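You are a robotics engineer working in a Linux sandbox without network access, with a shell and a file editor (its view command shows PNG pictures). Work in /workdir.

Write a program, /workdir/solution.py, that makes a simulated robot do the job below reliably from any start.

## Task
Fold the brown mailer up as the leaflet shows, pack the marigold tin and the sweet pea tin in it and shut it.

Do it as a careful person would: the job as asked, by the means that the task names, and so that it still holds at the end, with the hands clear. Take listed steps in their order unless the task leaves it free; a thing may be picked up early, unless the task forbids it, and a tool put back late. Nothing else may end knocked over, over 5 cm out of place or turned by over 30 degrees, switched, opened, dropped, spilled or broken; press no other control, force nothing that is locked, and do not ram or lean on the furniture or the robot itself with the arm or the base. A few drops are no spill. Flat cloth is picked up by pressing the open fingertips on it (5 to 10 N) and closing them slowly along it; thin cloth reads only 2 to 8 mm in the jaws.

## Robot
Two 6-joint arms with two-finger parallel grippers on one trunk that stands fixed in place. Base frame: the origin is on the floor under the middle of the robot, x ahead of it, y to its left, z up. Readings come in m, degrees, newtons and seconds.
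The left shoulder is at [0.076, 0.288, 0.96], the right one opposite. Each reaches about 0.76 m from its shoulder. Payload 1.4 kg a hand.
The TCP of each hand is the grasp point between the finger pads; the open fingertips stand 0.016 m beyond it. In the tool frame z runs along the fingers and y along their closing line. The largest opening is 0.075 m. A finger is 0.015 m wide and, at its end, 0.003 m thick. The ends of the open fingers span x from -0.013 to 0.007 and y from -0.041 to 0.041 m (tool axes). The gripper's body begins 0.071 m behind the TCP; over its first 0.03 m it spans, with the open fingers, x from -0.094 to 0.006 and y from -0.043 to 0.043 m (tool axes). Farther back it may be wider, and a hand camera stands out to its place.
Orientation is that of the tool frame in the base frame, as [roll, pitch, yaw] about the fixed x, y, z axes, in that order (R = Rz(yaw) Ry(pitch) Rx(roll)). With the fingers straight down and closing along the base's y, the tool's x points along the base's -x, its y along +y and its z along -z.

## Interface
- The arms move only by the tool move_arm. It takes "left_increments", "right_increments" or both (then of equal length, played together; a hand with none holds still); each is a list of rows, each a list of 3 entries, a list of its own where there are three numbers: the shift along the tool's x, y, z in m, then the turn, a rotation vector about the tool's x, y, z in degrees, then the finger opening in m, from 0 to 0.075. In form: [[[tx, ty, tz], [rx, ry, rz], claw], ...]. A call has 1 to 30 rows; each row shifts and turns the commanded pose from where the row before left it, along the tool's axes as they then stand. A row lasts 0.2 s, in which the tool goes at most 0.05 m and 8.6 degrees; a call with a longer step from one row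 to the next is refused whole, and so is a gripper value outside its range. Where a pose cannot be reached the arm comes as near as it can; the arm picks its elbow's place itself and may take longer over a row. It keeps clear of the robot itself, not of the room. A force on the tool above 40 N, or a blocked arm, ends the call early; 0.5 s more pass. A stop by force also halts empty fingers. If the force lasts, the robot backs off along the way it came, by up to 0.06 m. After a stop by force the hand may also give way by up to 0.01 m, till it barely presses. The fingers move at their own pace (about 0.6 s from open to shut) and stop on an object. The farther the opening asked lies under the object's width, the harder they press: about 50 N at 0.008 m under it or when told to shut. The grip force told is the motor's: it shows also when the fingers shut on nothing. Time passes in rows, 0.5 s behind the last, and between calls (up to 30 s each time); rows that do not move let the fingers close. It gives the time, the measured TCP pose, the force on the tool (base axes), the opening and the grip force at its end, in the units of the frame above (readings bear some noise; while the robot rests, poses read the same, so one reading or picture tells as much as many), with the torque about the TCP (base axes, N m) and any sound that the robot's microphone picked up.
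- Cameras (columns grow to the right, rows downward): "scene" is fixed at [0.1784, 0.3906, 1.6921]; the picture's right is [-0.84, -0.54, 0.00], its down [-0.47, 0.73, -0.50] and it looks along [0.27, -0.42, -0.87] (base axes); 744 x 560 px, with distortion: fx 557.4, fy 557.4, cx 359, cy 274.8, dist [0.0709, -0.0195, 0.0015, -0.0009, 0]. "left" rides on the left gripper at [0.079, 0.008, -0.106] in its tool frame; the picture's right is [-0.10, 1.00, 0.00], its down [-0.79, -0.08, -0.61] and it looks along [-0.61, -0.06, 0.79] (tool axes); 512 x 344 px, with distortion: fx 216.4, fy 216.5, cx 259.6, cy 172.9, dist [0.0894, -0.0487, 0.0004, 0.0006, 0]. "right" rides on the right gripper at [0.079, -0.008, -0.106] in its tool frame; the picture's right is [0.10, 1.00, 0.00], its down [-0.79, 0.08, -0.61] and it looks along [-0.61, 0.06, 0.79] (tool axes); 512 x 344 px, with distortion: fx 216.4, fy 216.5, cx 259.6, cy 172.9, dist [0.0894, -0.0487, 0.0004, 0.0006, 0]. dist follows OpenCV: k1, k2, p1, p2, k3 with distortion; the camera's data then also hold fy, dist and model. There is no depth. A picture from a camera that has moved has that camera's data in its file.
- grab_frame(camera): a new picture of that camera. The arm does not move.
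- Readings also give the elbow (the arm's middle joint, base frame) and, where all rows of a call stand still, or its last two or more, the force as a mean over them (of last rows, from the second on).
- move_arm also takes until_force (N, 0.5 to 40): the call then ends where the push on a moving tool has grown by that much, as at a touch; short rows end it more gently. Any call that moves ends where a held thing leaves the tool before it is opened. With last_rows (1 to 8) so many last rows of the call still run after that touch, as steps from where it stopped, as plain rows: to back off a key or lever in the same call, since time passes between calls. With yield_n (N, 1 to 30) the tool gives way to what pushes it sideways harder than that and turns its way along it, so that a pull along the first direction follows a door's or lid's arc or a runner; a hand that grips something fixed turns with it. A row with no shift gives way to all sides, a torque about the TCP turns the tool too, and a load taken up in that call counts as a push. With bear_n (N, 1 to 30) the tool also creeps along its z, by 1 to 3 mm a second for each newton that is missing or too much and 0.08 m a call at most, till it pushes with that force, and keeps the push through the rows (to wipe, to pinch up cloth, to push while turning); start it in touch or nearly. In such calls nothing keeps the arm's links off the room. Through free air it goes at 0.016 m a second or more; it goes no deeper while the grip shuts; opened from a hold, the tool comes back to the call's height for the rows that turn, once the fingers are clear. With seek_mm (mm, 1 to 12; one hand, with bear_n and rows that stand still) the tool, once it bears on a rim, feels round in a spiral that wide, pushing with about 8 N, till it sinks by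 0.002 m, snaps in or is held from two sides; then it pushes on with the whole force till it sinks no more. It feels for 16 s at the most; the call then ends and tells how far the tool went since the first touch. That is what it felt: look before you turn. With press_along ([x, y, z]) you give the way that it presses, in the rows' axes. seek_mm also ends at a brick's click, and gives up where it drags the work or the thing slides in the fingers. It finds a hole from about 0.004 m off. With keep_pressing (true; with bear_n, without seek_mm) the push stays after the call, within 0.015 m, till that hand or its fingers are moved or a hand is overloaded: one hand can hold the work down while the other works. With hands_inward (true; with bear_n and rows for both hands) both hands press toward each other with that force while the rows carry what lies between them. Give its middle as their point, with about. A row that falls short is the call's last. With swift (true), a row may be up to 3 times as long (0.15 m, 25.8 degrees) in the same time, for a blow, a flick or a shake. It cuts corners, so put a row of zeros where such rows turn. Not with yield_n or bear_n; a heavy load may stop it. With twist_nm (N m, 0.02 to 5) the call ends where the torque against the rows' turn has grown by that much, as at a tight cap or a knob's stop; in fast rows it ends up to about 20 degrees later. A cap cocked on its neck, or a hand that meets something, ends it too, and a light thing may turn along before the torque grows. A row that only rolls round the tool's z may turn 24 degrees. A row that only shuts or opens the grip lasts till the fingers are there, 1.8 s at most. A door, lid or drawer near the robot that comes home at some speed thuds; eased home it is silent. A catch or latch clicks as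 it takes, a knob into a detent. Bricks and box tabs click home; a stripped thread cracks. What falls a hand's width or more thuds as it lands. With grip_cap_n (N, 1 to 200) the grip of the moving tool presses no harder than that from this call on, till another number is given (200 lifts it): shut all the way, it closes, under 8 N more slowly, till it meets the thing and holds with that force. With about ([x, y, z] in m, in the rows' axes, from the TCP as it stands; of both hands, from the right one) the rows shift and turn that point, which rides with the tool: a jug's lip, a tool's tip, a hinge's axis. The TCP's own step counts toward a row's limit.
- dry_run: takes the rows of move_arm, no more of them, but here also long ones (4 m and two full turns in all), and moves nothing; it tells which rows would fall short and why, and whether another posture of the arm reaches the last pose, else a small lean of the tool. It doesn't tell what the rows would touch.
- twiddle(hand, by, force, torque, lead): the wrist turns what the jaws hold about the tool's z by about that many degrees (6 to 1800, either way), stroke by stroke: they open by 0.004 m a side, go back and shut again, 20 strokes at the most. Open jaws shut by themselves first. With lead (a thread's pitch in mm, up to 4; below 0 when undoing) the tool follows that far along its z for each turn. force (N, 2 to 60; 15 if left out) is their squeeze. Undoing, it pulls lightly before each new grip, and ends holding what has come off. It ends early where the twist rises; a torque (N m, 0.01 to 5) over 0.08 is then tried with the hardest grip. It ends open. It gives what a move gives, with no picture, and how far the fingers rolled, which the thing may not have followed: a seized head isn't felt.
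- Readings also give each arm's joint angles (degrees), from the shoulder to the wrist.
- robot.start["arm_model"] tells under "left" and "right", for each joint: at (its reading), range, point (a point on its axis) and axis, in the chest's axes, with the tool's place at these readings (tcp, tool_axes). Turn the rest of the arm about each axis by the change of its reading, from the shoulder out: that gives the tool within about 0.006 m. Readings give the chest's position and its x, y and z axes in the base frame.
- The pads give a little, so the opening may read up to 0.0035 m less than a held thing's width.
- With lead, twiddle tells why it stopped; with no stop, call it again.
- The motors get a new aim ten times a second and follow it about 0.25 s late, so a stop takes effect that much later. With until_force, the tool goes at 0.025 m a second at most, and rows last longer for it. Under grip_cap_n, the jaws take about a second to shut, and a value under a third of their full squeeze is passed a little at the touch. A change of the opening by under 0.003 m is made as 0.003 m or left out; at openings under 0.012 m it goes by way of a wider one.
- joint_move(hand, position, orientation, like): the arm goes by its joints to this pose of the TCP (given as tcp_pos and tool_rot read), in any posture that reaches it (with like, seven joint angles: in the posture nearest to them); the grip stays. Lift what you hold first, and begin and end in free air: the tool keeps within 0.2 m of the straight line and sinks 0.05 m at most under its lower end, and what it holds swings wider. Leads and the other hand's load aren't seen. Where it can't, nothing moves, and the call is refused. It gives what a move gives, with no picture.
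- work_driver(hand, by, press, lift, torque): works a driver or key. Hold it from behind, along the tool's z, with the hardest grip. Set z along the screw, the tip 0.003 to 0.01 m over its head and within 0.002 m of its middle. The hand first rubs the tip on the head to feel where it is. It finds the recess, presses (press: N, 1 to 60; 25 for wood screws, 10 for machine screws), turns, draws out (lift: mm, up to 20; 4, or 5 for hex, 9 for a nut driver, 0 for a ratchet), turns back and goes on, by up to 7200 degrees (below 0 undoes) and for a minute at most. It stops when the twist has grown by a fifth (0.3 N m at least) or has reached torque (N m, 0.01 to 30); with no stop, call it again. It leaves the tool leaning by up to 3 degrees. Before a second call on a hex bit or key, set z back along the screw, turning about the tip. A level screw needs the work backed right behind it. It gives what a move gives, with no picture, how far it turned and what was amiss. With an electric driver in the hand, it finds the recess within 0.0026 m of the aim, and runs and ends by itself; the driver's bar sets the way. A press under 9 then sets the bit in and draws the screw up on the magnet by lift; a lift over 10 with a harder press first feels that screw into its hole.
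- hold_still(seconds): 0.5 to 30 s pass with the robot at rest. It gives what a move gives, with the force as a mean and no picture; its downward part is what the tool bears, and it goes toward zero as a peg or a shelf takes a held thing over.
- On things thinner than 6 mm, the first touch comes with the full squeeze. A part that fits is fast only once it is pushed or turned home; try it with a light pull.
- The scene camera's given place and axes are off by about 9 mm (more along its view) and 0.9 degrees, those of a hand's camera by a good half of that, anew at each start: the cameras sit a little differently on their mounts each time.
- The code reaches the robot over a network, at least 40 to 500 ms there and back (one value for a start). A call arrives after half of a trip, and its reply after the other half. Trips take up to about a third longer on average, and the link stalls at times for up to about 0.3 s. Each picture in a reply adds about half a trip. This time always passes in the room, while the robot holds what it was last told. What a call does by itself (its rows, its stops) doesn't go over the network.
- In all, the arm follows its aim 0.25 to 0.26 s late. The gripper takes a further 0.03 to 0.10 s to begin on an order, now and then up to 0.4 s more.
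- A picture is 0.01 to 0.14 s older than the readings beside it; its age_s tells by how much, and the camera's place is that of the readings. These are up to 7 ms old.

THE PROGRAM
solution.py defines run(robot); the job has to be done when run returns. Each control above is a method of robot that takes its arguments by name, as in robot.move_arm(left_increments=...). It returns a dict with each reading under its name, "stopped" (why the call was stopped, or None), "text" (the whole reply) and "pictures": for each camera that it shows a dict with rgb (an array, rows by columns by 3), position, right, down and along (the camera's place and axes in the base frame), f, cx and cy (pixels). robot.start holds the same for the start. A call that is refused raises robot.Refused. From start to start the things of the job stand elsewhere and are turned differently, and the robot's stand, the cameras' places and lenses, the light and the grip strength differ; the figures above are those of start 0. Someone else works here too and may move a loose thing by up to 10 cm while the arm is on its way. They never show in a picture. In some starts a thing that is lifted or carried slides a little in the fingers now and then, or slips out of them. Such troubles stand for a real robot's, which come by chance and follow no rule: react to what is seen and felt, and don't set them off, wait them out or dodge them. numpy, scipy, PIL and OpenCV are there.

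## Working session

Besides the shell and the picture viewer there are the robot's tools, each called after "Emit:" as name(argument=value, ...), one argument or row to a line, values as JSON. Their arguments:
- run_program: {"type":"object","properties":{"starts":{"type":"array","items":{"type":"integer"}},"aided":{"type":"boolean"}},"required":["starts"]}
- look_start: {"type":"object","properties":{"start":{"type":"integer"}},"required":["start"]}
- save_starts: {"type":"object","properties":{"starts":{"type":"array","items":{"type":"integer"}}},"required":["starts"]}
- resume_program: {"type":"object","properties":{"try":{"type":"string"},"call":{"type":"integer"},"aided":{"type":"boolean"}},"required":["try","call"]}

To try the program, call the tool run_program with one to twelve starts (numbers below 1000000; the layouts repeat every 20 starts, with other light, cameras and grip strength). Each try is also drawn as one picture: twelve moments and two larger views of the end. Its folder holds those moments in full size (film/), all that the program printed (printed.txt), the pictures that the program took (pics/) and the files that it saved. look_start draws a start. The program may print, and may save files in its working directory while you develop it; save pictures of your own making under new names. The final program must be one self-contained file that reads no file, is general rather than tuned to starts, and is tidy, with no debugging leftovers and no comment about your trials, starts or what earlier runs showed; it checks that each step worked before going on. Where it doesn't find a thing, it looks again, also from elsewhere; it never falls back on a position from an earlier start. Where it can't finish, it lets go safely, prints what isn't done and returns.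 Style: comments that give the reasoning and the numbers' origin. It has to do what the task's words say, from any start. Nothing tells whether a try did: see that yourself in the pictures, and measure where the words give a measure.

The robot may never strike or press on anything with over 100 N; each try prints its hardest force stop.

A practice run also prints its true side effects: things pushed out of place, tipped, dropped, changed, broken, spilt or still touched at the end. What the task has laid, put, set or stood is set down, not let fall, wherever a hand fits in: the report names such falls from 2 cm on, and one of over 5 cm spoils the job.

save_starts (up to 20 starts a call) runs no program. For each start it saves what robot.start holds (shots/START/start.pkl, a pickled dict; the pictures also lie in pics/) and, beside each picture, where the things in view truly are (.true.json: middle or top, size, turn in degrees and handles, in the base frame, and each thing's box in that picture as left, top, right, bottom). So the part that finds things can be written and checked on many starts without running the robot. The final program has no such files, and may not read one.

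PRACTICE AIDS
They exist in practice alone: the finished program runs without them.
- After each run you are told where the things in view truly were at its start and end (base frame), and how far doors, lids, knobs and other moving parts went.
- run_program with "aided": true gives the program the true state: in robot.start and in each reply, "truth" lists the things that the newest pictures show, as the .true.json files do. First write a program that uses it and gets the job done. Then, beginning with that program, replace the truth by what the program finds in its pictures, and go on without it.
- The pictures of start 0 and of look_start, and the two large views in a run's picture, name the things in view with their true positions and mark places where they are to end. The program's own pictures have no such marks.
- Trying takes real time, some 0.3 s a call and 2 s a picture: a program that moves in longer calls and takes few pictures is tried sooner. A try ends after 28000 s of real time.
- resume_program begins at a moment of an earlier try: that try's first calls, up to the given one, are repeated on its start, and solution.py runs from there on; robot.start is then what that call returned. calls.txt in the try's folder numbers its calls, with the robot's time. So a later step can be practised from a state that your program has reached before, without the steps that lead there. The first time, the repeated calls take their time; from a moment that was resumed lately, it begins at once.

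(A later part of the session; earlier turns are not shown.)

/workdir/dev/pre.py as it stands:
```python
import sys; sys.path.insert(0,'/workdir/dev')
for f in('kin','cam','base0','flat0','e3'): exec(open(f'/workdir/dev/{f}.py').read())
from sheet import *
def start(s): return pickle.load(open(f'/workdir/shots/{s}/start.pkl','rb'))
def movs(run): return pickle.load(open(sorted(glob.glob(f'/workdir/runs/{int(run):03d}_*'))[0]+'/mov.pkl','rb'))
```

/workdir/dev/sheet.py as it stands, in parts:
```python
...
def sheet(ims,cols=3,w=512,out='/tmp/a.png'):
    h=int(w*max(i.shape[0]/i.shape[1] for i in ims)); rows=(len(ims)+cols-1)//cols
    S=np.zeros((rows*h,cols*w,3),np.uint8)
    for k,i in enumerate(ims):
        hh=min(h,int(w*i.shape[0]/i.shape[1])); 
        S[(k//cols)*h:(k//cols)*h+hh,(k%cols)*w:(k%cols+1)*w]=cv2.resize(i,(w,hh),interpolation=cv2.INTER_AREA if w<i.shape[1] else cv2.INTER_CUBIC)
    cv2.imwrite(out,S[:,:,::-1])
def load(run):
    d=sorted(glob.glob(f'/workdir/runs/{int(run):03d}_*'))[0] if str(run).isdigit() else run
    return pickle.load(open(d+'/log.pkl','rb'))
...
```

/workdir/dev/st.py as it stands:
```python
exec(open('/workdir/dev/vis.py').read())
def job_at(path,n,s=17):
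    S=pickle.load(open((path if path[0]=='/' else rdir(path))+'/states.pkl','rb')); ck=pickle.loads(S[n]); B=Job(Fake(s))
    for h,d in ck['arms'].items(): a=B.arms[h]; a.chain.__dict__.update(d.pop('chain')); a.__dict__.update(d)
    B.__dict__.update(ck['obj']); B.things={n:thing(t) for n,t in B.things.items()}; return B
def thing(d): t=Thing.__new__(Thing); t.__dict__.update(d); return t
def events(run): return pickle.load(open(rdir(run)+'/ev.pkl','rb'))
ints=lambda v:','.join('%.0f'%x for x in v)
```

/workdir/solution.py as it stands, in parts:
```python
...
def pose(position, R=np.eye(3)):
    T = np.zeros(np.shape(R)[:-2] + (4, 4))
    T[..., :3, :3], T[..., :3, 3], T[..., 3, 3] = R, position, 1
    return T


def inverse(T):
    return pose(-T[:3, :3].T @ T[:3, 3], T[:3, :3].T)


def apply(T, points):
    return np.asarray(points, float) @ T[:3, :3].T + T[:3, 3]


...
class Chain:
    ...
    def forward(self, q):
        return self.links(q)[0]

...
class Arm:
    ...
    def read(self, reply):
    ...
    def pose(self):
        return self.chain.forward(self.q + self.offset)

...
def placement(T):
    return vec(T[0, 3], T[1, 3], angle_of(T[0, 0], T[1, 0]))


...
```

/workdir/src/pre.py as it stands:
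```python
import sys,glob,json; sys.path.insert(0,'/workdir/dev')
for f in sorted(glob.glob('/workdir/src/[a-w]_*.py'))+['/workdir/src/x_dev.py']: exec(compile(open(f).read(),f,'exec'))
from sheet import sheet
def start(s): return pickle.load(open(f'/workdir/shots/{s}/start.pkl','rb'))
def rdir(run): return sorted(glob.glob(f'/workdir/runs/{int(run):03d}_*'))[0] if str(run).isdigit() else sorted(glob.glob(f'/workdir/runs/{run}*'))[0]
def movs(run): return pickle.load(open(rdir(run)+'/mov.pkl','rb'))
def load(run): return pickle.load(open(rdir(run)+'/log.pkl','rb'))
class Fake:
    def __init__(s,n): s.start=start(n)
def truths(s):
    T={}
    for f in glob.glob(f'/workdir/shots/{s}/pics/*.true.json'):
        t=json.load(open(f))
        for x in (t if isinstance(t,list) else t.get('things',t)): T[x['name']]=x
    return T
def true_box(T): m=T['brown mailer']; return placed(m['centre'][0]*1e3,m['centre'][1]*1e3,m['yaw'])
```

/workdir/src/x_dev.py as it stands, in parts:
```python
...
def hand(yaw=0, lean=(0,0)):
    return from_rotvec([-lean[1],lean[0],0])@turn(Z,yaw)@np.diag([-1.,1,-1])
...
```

```bash
cd /workdir; cat runs/079_*/story.txt | cut -c1-260
```

```text
survey 76 359,63,-79 edge 257 l 903,112,-4 mt 387,-270,0 spt 478,-256,0 b 433,-263,99 scene 4
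76 plif ;l 0 ;1 0.93 li=11 |
101 prif ;r 6 ;3 0.94 ri=8 |
122 pff ;to 375,90,15 ;l 0 ;6 0.95 | ;l 0 ;8 0.91 f=15 |
166 ptf ;l 12 ;10 0.96 t=12 |
190 rbw ;to 375,30,0 ;l 0 ;13 0.93 | slid27 ;to 375,30,0 ;l 0 ;16 0.93 | slid13 ;to 375,30,0 ;l 0 ;19 0.92 | slid45 ;to 375,30,0 ;l 0 ;22 0.90 | slid22 ;l 10 ;25 0.84 b=88 l=-9 lbe=-38 rbe=-38 |
296 rfw ;r 0 ;28 0.85 f=90 lfe=-37 rfe=-37 |
319 flbei ;to 375,30,-90 ;l 0 ;30 0.84 | ;l 0 ;33 0.82 b=83 lbe=76 |
358 flfei ;l 0 ;36 0.83 f=83 lfe=84 |
383 frbei ;r 0 ;39 0.86 b=73 rbe=79 |
405 frfei ;r 8 ;42 0.85 f=77 rfe=81 |
429 rlf ;l 18 ;45 0.85 lo=47 lt=7 li=15 | lt+15 li-16 HELP
453 rlfi ;l 18 ;48 0.83 b=78 lo=53 lt=24 li=70 | lt+28 li-26 HELP
489 rlfi ;l 18 ;51 0.82 f=85 b=83 lo=35 li=74 | lt+18 li-16 HELP
519 rlfi ;to 350,120,-90 ;l 0 ;53 0.83 f=89 | ;l 24 ;56 0.83 lo=28 | lt+20 li-19 HELP
566 rlf ;l 18 ;59 0.86 | li+6
592 prif ;! there is no place for the box where the arms can work on it ['arrange', 'best_place'] ;60 0.84 | lt-6 li+7
599 rlf ;l 18 ;63 0.85 | li+8
628 rlf ;to 350,60,-105 ;l 0 ;65 0.82 | lt-8 li+8 ;l 18 ;68 0.75 | lt+41 li-40 HELP
666 rlf ;l 18 ;71 0.76 | lt+10 li-8
687 rlf ;to 350,0,-90 ;l 0 ;73 0.82 | lt+9 li-8 ;l 18 ;76 0.82 | lt+7 li-7
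727 rlf ;l 18 ;79 0.82 | lt+8 li-7
750 rlfi ;to 375,0,-120 ;l 0 ;81 0.82 | ;l 24 ;84 0.80 lt=20 |
799 rlf ;l 24 ;87 0.83 |
STOP 8 attempts to raise the left flap have failed

survey 79 305,168,-94 edge 209 l 849,183,6 mt 431,-230,0 spt 356,-176,0 b 391,-205,-126 scene 4
79 plif ;l 0 ;1 0.91 li=14 |
102 prif ;l 0 ;3 0.90 ri=14 |
127 pff ;to 350,90,15 ;l 0 ;6 0.93 | slid28 ;l 0 ;8 0.89 f=6 |
172 pff ;l 0 ;10 0.89 f=20 |
194 ptf ;l 0 ;12 0.92 t=14 |
219 rbw ;! there is no place for the box where the arms can work on it ['arrange', 'best_place'] ;13 0.92 |
226 rbw ;! there is no place for the box where the arms can work on it ['arrange', 'best_place'] ;14 0.92 |
233 rbw ;! there is no place for the box where the arms can work on it ['arrange', 'best_place'] ;15 0.91 |
240 rbw ;! there is no place for the box where the arms can work on it ['arrange', 'best_place'] ;16 0.92 |
247 rbw ;! there is no place for the box where the arms can work on it ['arrange', 'best_place'] ;17 0.91 |
254 rbw ;! there is no place for the box where the arms can work on it ['arrange', 'best_place'] ;18 0.91 |
261 rbw ;! there is no place for the box where the arms can work on it ['arrange', 'best_place'] ;19 0.92 |
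268 rbw ;! there is no place for the box where the arms can work on it ['arrange', 'best_place'] ;20 0.91 |
STOP 8 attempts to raise the back wall have failed
```

```bash
cd /workdir; ls -l --time-style=full-iso runs/079_start17/{solution.py,story.txt,film.png} runs/079_start9/{solution.py,film.png} | cut -c30-; cat dev/vis.py | head -30; cat > /tmp/q.py <<'E'
exec(open('/workdir/dev/st.py').read())
r='079_start17'; L=load(r); E=events(r); M=movs(r); B=job_at(r,453,17); arm=B.arms['left']
box=E[47]['got'][0]; print(ints(placement(inverse(box)@E[47]['true'][0])))
for x in M:
    if E[47]['n']<x['n']<E[48]['n'] and x['hand']==['left']:
        arm.read(x['r']); T=inverse(box)@arm.pose(); tips=apply(T,[(0,-arm.gap/2,16+arm.extra),(0,arm.gap/2,16+arm.extra)]); G=inverse(box)@arm.chain.forward(x['aim']['left']+arm.offset)
        print(x['n'],'gap %.1f grip %.0f'%(arm.gap,arm.grip),ints(tips[0]),ints(tips[1]),'lag',ints(G[:3,3]-T[:3,3]),x['r']['stopped'] or '',x['r'].get('heard') or '')
sheet([L[k]['pic']['rgb'] for k in (E[45]['first'],E[45]['first']+1,E[47]['first'],E[48]['first'],E[48]['first']+1,E[51]['first'])],3)
E
cat dev/sheet.py; python3 /tmp/q.py
```

```text
468 1970-01-01 00:00:00.000000000 +0000 runs/079_start17/film.png
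048 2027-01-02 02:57:56.766975878 +0000 runs/079_start17/solution.py
487 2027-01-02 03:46:17.847089390 +0000 runs/079_start17/story.txt
568 1970-01-01 00:00:00.000000000 +0000 runs/079_start9/film.png
048 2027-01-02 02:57:56.766975878 +0000 runs/079_start9/solution.py
exec(open('/workdir/src/pre.py').read()); import time
TN={'front':'front wall','back':'back wall','lid':'lid','tuck':'tuck flap'}
for s_ in('left','right'): TN.update({s_+' outer':s_+' outer wall',s_+' top':s_+' wall top',s_+' inner':s_+' inner wall',s_+' wing':s_+' lid wing',s_+' front ear':s_+' front ear',s_+' back ear':s_+' back ear'})
short=lambda n:''.join(w[0] for w in n.split())
def mkview(l,A,cast=None,doubt=None):
    p=l['pic']
    for h,a in A.items(): a.q=l['arms'][h]['q']; a.gap=l['arms'][h]['gap']; a.offset=a.chain.solve(l['arms'][h]['T'],a.q)[0]-a.q
    cam=l.get('camera'); cam=cam if cam is not None else camera_pose(p) if l['cam']=='scene' else l['arms'][l['cam']]['T']@l['arms'][l['cam']]['mount']
    return View(p,cam,doubt or((8,.8) if l['cam']=='scene' else (1,.25)),[BEAM_POINTS]+[x for h,a in A.items() for x in a.parts(h!=l['cam'])],cast)
def tstate(l):
    S=Spy.__new__(Spy); S.truth=l['truth']; S.now={n:l['truth'][n] for n in l['fresh']}
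    return S.box(),{n:l['truth'][t]['now'] for n,t in TN.items() if t in l['truth']}
def tint(v):
    im=v.picture['rgb'].astype(float)*.6; im[...,0]+=100*np.maximum(v.evidence,0); im[...,2]+=100*(1-v.known); return im.astype(np.uint8)
def overlay(v,S,crop=True,size=500):
    seen,slope,miss,clear,w=S.edges(v,2); at=v.pixels(S.points[seen]); im=v.picture['rgb']; H,Wd=im.shape[:2]; x0,y0,x1,y1=0,0,Wd,H
    if crop and len(at):
        c=(at.min(0)+at.max(0))/2; h=max(np.ptp(at[:,0])/2,np.ptp(at[:,1])*.72,50)+12; x0,x1,y0,y1=[int(x) for x in(max(c[0]-h,0),min(c[0]+h,Wd),max(c[1]-h*.7,0),min(c[1]+h*.7,H))]
    k=min(size/(x1-x0),size*.7/(y1-y0)); im=cv2.resize(im[y0:y1,x0:x1],None,fx=k,fy=k,interpolation=cv2.INTER_CUBIC); out=np.zeros((int(size*.7)+1,size+1,3),np.uint8); out[:im.shape[0],:im.shape[1]]=im
    for p,c in zip(at,clear): cv2.circle(out,tuple(np.round(((p-(x0,y0)+.5)*k-.5)*4).astype(int)),4,(0,255,0) if c>.4 else (255,0,255),-1,cv2.LINE_AA,2)
    return out
def diffs(S,box,A,lim=3): return ' '.join('%s%+.0f'%(short(n),S.angles.get(n,0)-A[n]) for n in A if abs(S.angles.get(n,0)-A[n])>lim)
import sys,pickle,cv2,numpy as np,glob
def sheet(ims,cols=3,w=512,out='/tmp/a.png'):
    h=int(w*max(i.shape[0]/i.shape[1] for i in ims)); rows=(len(ims)+cols-1)//cols
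    S=np.zeros((rows*h,cols*w,3),np.uint8)
    for k,i in enumerate(ims):
        hh=min(h,int(w*i.shape[0]/i.shape[1])); 
        S[(k//cols)*h:(k//cols)*h+hh,(k%cols)*w:(k%cols+1)*w]=cv2.resize(i,(w,hh),interpolation=cv2.INTER_AREA if w<i.shape[1] else cv2.INTER_CUBIC)
    cv2.imwrite(out,S[:,:,::-1])
def load(run):
    d=sorted(glob.glob(f'/workdir/runs/{int(run):03d}_*'))[0] if str(run).isdigit() else run
    return pickle.load(open(d+'/log.pkl','rb'))
if __name__=='__main__':
    L=load(sys.argv[1]); sel=sys.argv[2]; cols=int(sys.argv[3]); w=int(sys.argv[4])
    idx=[i for i,l in enumerate(L) if eval(sel,dict(i=i,cam=l['cam'],tag=l['tag'],n=len(L)))]
    ims=[]
    for i in idx:
        im=L[i]['pic']['rgb'].copy()
        if len(sys.argv)>5:
            x0,y0,x1,y1=map(int,sys.argv[5].split(',')); im=im[y0:y1,x0:x1].copy()
        cv2.putText(im,f"{i} {L[i]['tag']}",(3,14),0,.45,(255,255,0),1); ims.append(im)
    sheet(ims,cols,w)
0,0,-0
460 gap 46.1 grip 0 -153,-19,64 -193,-19,41 lag -1,-1,-2  
461 gap 45.8 grip 0 -58,-23,50 -104,-23,51 lag 4,3,-2  
462 gap 37.4 grip 3 -50,-15,29 -87,-15,29 lag 0,-5,-12 stopped in row 11 (left hand): the held thing left the tool; the commanded pose is now the measured one 
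464 gap 37.2 grip 2 -50,-16,29 -87,-16,29 lag 0,-4,-12 stopped in row 1 (left hand): the held thing left the tool; the commanded pose is now the measured one 
466 gap 37.0 grip 1 -51,-14,23 -88,-14,22 lag 1,-6,-6  
467 gap 13.4 grip 28 -73,-14,23 -87,-14,23 lag -3,-5,6  
468 gap 17.8 grip 14 -69,-15,26 -87,-15,25 lag -4,-5,3  
470 gap 20.4 grip 6 -68,-15,27 -88,-15,26 lag -5,-4,-0  
471 gap 20.4 grip 4 -68,-16,23 -88,-16,22 lag -4,-4,0  
472 gap 20.2 grip 4 -67,-14,24 -87,-14,23 lag -5,-5,1  
473 gap 30.2 grip 0 -63,-15,23 -93,-15,22 lag -4,-5,1  
474 gap 30.0 grip 0 -73,-24,72 -103,-24,72 lag 5,4,4  
477 gap 42.0 grip 0 -69,-23,72 -111,-23,71 lag 3,-1,1  
478 gap 42.0 grip 0 -72,-47,140 -114,-47,140 lag 4,1,4  
```

View /tmp/a.png

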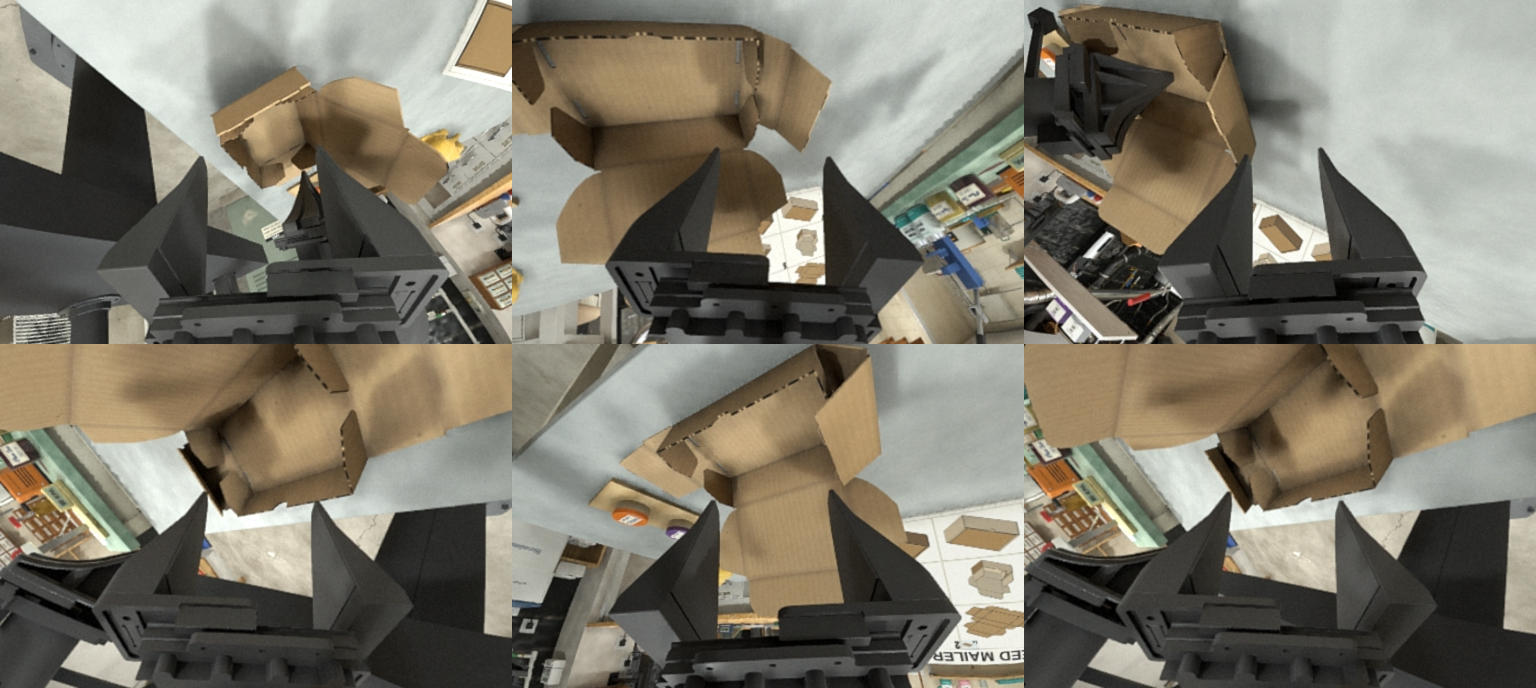

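```bash
cd /workdir; for r in 072_start17 072_start9 075_start9 076_start9 077_start9 078_start9 079_start17 079_start9; do echo $r $(stat -c %y runs/$r/solution.py | cut -c12-19) $(stat -c %y runs/$r/story.txt | cut -c12-19) $(stat -c %y runs/$r/log.pkl | cut -c12-19) $(tail -1 runs/$r/calls.txt | cut -c1-40) $(ls runs/$r/pics | grep -c png); done; python3 - <<'E'
import pickle,collections
M=pickle.load(open('/workdir/runs/079_start17/mov.pkl','rb')); E=pickle.load(open('/workdir/runs/079_start17/ev.pkl','rb'))
t={m['n']:m['r']['t'] for m in M if 't' in m['r']}
ns=sorted(t); T=lambda n:t[max(k for k in ns if k<=n)]
print([(n,round(T(n))) for n in (76,101,122,166,190,296,319,358,383,405,429,453,489)])
print([(n,round(t[n]-t[p],1)) for p,n in zip(ns,ns[1:]) if 358<n<=385])
E
```

```text
072_start17 23:13:19 23:46:25 23:46:25 686 1797.8 s grab_frame 172
072_start9 23:13:20 23:48:20 23:48:20 687 1916.8 s grab_frame 154
075_start9 01:42:35 01:55:16 01:55:16 529 1110.5 s move_arm 35
076_start9 01:57:18 02:10:42 02:10:42 468 1089.5 s grab_frame 16
077_start9 02:16:39 02:24:20 02:24:20 370 881.3 s move_arm 21
078_start9 02:26:56 02:42:51 02:42:51 624 1352.8 s move_arm 22
079_start17 02:57:56 03:46:17 03:46:17 827 2237.4 s grab_frame 181
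079_start9 02:57:56 03:16:45 03:16:45 275 949.4 s grab_frame 76
[(76, 206), (101, 257), (122, 303), (166, 430), (190, 477), (296, 752), (319, 813), (358, 916), (383, 992), (405, 1049), (429, 1115), (453, 1186), (489, 1276)]
[(359, 13.6), (361, 1.9), (362, 5.5), (363, 4.8), (365, 1.8), (366, 0.9), (367, 0.9), (368, 0.9), (369, 6.7), (370, 1.2), (371, 3.7), (372, 2.1), (373, 3.1), (374, 2.3), (375, 2.8), (377, 4.7), (378, 7.0), (379, 3.1), (381, 7.3), (382, 1.6), (384, 8.1)]
```

```bash
cd /workdir; cat > dev/drags.py <<'E'
exec(open('/workdir/dev/st.py').read())
for run in sys.argv[1:]:
    s=int(run.split('start')[1])%20; E=events(run); M=movs(run); S=pickle.load(open(rdir(run)+'/states.pkl','rb')); B=job_at(run,min(S),s)
    for k,e in enumerate(E):
        if e['kind']=='inspect' and e['trail']:
            box=e['trail'][0]; j=[j for j,m in enumerate(M) if E[k-1]['n']<m['n']<=e['n'] and len(m['hand'])==2]
            if not j: continue
            o=[]; got=inverse(box)@e['got'][0]; plan=inverse(box)@e['trail'][-1]
            for arm in B.arms.values():
                p=[]
                for x in M[j[0]-1],M[j[-1]]: arm.read(x['r']); p.append(apply(inverse(box)@arm.pose(),(0,0,16+arm.extra)))
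                o.append('%s %s want %s hand %s card %s z%.0f'%(arm.hand[0],ints(p[0][:2]),ints((apply(plan,p[0])-p[0])[:2]),ints((p[1]-p[0])[:2]),ints((apply(got,p[0])-p[0])[:2]),p[1][2]))
            print(k,' | '.join(o),'| plan',ints(placement(plan)),'got',ints(placement(got)))
E
python3 dev/drags.py 079_start17 079_start9
```

```text
6 l -109,74 want -20,-54 hand -21,-53 card -22,-45 z1 | r 112,-79 want 28,93 hand 27,89 card 25,85 z-1 | plan 3,18,34 got 1,19,30
13 l -52,188 want -56,-30 hand -49,-21 card -37,-10 z0 | r 53,-45 want 14,16 hand 9,18 card 2,12 z-1 | plan 2,-3,19 got -5,2,10
16 l -53,187 want -22,-16 hand -17,-12 card -15,-9 z1 | r 48,-44 want 12,3 hand 11,2 card 4,0 z-1 | plan 6,-5,9 got 0,-4,5
19 l -54,189 want -73,-91 hand -64,-87 card -46,-45 z0 | r 48,-44 want 40,6 hand 36,6 card 28,4 z-1 | plan 24,-28,34 got 15,-15,20
22 l -55,189 want -40,-35 hand -34,-32 card -21,-17 z-0 | r 46,-43 want 13,-3 hand 15,-5 card 8,-3 z-1 | plan 4,-15,14 got 3,-9,7
6 l -107,67 want 33,-80 hand 30,-89 card 21,-67 z1 | r 122,-5 want 10,116 hand 12,114 card 14,98 z-2 | plan 48,23,49 got 39,18,40
```

```bash
cd /workdir; ls; wc -l src/*.py; ls runs | tail -5; cat mk.sh
```

```text
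ck.py
dev
mk.sh
mock.py
mockpre.txt
old
pics
runs
shots
solution.py
src
start0
    97 src/a_geom.py
    65 src/a_hand.py
   289 src/b_arm.py
   103 src/c_model.py
    77 src/d_cam.py
   167 src/d_fit.py
    50 src/e_flat.py
    34 src/e_state.py
    69 src/e_things.py
   199 src/f_plan.py
   289 src/g_strokes.py
   134 src/h_bench.py
    50 src/i_steps.py
    92 src/l_watch.py
   160 src/l_xsurvey.py
   133 src/m_mover.py
   153 src/n_job.py
   116 src/o_run.py
    16 src/pre.py
    28 src/t1.py
    43 src/x_dev.py
     2 src/y_ck.py
    92 src/z1.py
  2458 total
076_start9
077_start9
078_start9
079_start17
079_start9
#!/bin/bash
cd /workdir/src; cat [a-w]_*.py x_dev.py "$@" > ../solution.py
```

```bash
cd /workdir/src; cat a_geom.py a_hand.py c_model.py
```

```text
import re
from collections import defaultdict, namedtuple
from contextlib import suppress
from copy import copy
from functools import cache, partial
from itertools import chain, compress, product

import cv2
import numpy as np
from scipy.ndimage import map_coordinates
from scipy.optimize import least_squares
from scipy.spatial.distance import cdist
from scipy.spatial.transform import Rotation

# All lengths are in mm and all angles in degrees; the robot's metres are converted where they come in.
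X, Y, Z = np.eye(3)


class Trouble(Exception):
    """A step did not work out."""


class NoWay(Trouble):
    """A move could not be planned; nothing has moved."""


def vec(*parts):
    return np.array(parts, float)


def unit(v):
    v = np.asarray(v, float)
    return v / np.linalg.norm(v)


def sin(angle):
    return np.sin(np.radians(angle))


def cos(angle):
    return np.cos(np.radians(angle))


def angle_of(x, y):
    return np.degrees(np.arctan2(y, x))


def turn(axis, angle):
    """Rotation matrix about a unit axis, or one for each of many angles."""
    x, y, z = axis
    cross, angle = np.array([[0, -z, y], [z, 0, -x], [-y, x, 0]]), np.asarray(angle)[..., None, None]
    return np.eye(3) + sin(angle) * cross + (1 - cos(angle)) * (cross @ cross)


def from_rotvec(v):
    angle = np.linalg.norm(v)
    return turn(np.asarray(v) / angle, angle) if angle > 1e-12 else np.eye(3)


def to_rotvec(R):
    return Rotation.from_matrix(R).as_rotvec(degrees=True)


def pose(position, R=np.eye(3)):
    T = np.zeros(np.shape(R)[:-2] + (4, 4))
    T[..., :3, :3], T[..., :3, 3], T[..., 3, 3] = R, position, 1
    return T


def inverse(T):
    return pose(-T[:3, :3].T @ T[:3, 3], T[:3, :3].T)


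def apply(T, points):
    return np.asarray(points, float) @ T[:3, :3].T + T[:3, 3]


def nudge(T, six):
    """The pose shifted and turned about its own origin, both along the outer axes."""
    return pose(T[:3, 3] + six[:3], from_rotvec(six[3:]) @ T[:3, :3])


def difference(A, B):
    """The nudge that takes pose A to pose B."""
    return np.r_[B[:3, 3] - A[:3, 3], to_rotvec(B[:3, :3] @ A[:3, :3].T)]


def pieces(A, B, step, swing):
    """Into how many pieces the way from A to B must be cut to keep within a step and a swing."""
    d = difference(A, B)
    return max(1, int(np.ceil(max(np.linalg.norm(d[:3]) / step, np.linalg.norm(d[3:]) / swing) - 1e-6)))


def raised(T, height):
    return pose(T[:3, 3] + height * Z, T[:3, :3])


# The hand in the tool's frame, as blocks from corner to corner: body, motor with wrist, and camera on its stalk.
BLOCKS = np.array([[(-94, -43, -101), (7, 43, -71)], [(-80, -36, -205), (-8, 36, -101)],
                   [(0, -23, -122), (97, 23, -90)]], float)
HAND_CORNERS = np.array([corner for block in BLOCKS for corner in product(*block.T)] + [(0, 0, 16)])
# A finger flares out behind its tip: how far behind, how wide toward -x, and how thick.
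FLARE = np.array([(0, 18, 33, 44, 57, 65), (6, 18, 32, 44, 65, 94), (2.3, 5, 9.5, 15, 25, 25)])
# Radii of balls round the wrist's motors and up the forearm to the elbow, where the robot keeps its arms well apart.
BALLS = vec(38, 38, 48, 55, 90, 118, 128)
SPHERE = np.array([unit(p) for p in product((-1, 0, 1), repeat=3) if any(p)])
BEAM = 135      # the robot keeps its hands ahead of this x, clear of the beam that carries the arms
BEAM_POINTS = np.array(list(product(np.linspace(-90, 165, 8), np.linspace(-450, 450, 22), (815, 885))))
FINGER = 2.3    # thickness of a fingertip
NOTCH = 3.2     # the jaws take no smaller step than 3 mm
WEDGE = 55      # the lowest tilt at which the hand's body still clears the table


def jaws(out, tilt=0, lean=0, spin=0):
    """Tool axes for fingers that close along `out`, leant across that line and then tilted toward `out`."""
    upright = np.c_[np.cross(out, -Z), out, -Z] @ turn(Z, spin)
    return turn(np.cross(Z, out), tilt) @ turn(out, -lean) @ upright


def hand_clearance(T, gap, points):
    """About how far the points stay from the hand. Fingertips are placed more surely, and get 6 mm for free."""
    local = (points - T[:3, 3]) @ T[:3, :3]
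    local = local[abs(local[:, 1]) < 80]
    blocks = np.maximum(BLOCKS[:, :1] - local, local - BLOCKS[:, 1:]).max(2)
    x, y, back = local[:, 0], abs(local[:, 1]) - gap / 2, 16 - local[:, 2]
    wide, thick = (np.interp(back, FLARE[0], part) for part in FLARE[1:])
    fingers = np.max([-back, back - 87, x - 7, 0.75 * (-x - wide), -y, 0.9 * (y - thick)], 0)
    fingers = np.where(fingers > 0, fingers + np.interp(back, (20, 60), (6, 0)), fingers - 3)
    return min(blocks.min(initial=37), fingers.min(initial=37))


def wrist_clearance(balls, points, table):
    """How far the points and the table stay from wrist and forearm."""
    nearest = np.linalg.norm(points[:, None] - balls, axis=2).min(0, initial=200)
    return (np.minimum(nearest, balls[:, 2] - table) - BALLS).min()


def block_points(count):
    return [np.array(list(product(*np.linspace(low, high, count).T))) for low, high in BLOCKS]


@cache
def hand_points(gap, count=5):
    """Points all over the hand, `count` along each edge of its blocks."""
    return np.vstack(block_points(count) + [(x, side * (gap / 2 + thick), 16 - back) for side in (-1, 1)
                                            for back, wide, thick in FLARE.T
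                                            for x in np.linspace(7, -wide, 2 + int(wide * count / 75))])


def arm_points(T, gap, balls):
    return np.vstack([apply(T, hand_points(gap))] + [middle + radius * SPHERE for middle, radius in zip(balls, BALLS)])


def hand_parts(gap):
    """The hand as convex parts, each given by points on it: body, motor, fingers and, last, the camera."""
    body, motor, camera = block_points(5)
    flare = np.vstack([FLARE.T, FLARE.T[-1] + 22 * X])
    fingers = [np.array([(x, side * (gap / 2 + y), 17 - back) for back, wide, thick in flare[k:k + 2]
                         for x in (8, -wide - 2) for y in (-1.5, thick + 2)]) for side in (-1, 1) for k in range(6)]
    return [body * [1, 1.1, 1], motor, *fingers, camera]


TABLE = 740.0       # height of the table top
CARD = 1.6          # thickness of the card
TIN_RADIUS, TIN_HEIGHT, BOARD = 26.5, 26.0, 11.0     # the tins, and the thickness of the board under them


def placed(x, y, yaw):
    return pose(vec(x, y, TABLE), turn(Z, yaw))


def placement(T):
    return vec(T[0, 3], T[1, 3], angle_of(T[0, 0], T[1, 0]))


def mirrored(outline):
    return [(-u, v) for u, v in outline[::-1]]


def blank_panels():
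    """Name -> (parent, a point of the crease, the crease's axis, outline), all in the flat blank.

    The box's frame has u along the long side (to the right, seen from the front), v from the front
    toward the lid and w up; its origin is on the table under the middle of the floor.
    """
    notch = [(11 * cos(a), -105.4 + 11 * sin(a)) for a in range(180, -1, -36)]
    tuck = [(73.6, 209.8), (73.4, 238), (68.6, 250.5), (57, 257.4)]
    panels = {
        "floor": (None, None, None, [(-85.7, -53.5), (85.7, -53.5), (85.7, 53.5), (-85.7, 53.5)]),
        "front": ("floor", (0, -53.5), -X, [(83.4, -105.4), (83.4, -53.5), (-83.4, -53.5), (-83.4, -105.4)] + notch),
        "back": ("floor", (0, 53.5), X, [(-83.4, 53.5), (83.4, 53.5), (83.4, 105.4), (-83.4, 105.4)]),
        "lid": ("back", (0, 105.4), X, [(-78, 105.4), (78, 105.4), (78, 209.8), (-78, 209.8)]),
        "tuck": ("lid", (0, 209.8), X, tuck + mirrored(tuck)),
    }
    ear = [(83.4, 55.3), (132.8, 55.3), (132.8, 88.3), (109.6, 102), (83.4, 104.4)]
    inner = [(142.7, 51.3), (193.3, 48.4), (193.3, 38.5), (195.1, 36.5), (195.1, 20), (193.3, 18)]
    right = {
        "back ear": ("back", 83.4, ear),
        "front ear": ("front", 83.4, [(u, -v) for u, v in ear[::-1]]),
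        "outer": ("floor", 85.7, [(85.7, -54.2), (137.8, -54.2), (137.8, 54.2), (85.7, 54.2)]),
        "top": ("{} outer", 137.8, [(137.8, -53), (142.7, -52), (142.7, 52), (137.8, 53)]),
        "inner": ("{} top", 142.7, [(u, -v) for u, v in inner] + inner[::-1]),
        "wing": ("lid", 78, [(78, 108), (85, 110), (95, 115.5), (107.3, 128.3), (121.7, 152.5), (121.7, 190.7), (78, 206.2)]),
    }
    for side, sign in (("right", 1), ("left", -1)):
        for name, (parent, u, outline) in right.items():
            panels[f"{side} {name}"] = (parent.format(side), (sign * u, 0), -sign * Y,
                                        outline if sign > 0 else mirrored(outline))
    return panels


PANELS = blank_panels()


def panel_poses(angles):
    """Where each panel's part of the flat blank is taken by these fold angles (missing ones are flat)."""
    poses = {}
    for name, (parent, point, axis, _) in PANELS.items():
        if parent is None:
            poses[name] = np.eye(4)
        else:
            R, p = turn(axis, angles.get(name, 0)), vec(*point, CARD / 2)
            poses[name] = poses[parent] @ pose(p - R @ p, R)
    return poses


def corners(name):
    outline = np.array(PANELS[name][3], float)
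    return np.c_[outline, np.full(len(outline), CARD / 2)]


def along_rim(name, pitch):
    rim = corners(name)
    return np.vstack([np.linspace(a, b, int(np.linalg.norm(b - a) / pitch) + 1, endpoint=False)
                      for a, b in zip(rim, np.roll(rim, -1, 0))])


def all_over(name):
    rim = corners(name)[:, :2].astype(np.float32)
    inside = [(u, v, CARD / 2) for u, v in product(*(np.arange(min(c) + 4, max(c), 9) for c in rim.T))
              if cv2.pointPolygonTest(rim, (float(u), float(v)), False) > 0]
    return np.vstack([along_rim(name, 6), np.reshape(inside, (-1, 3))])


RIMS = {name: along_rim(name, 18) for name in PANELS}
GRIDS = {name: all_over(name) for name in PANELS}


def card_points(angles, points=GRIDS):
    return np.vstack([apply(T, points[name]) for name, T in panel_poses(angles).items()])


def thinned(points, pitch=5):
    return points[np.unique(np.round(points / pitch) @ vec(1, 1e3, 1e6), return_index=True)[1]]


FLAT = thinned(card_points({}), 22)


def on_panel(name, angles, u, v, off=0):
    """A point `off` the panel's outer face, and the way in which a push there folds it."""
    T = panel_poses(angles)[name]
    return apply(T, (u, v, -off)), T[:3, 2]
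```

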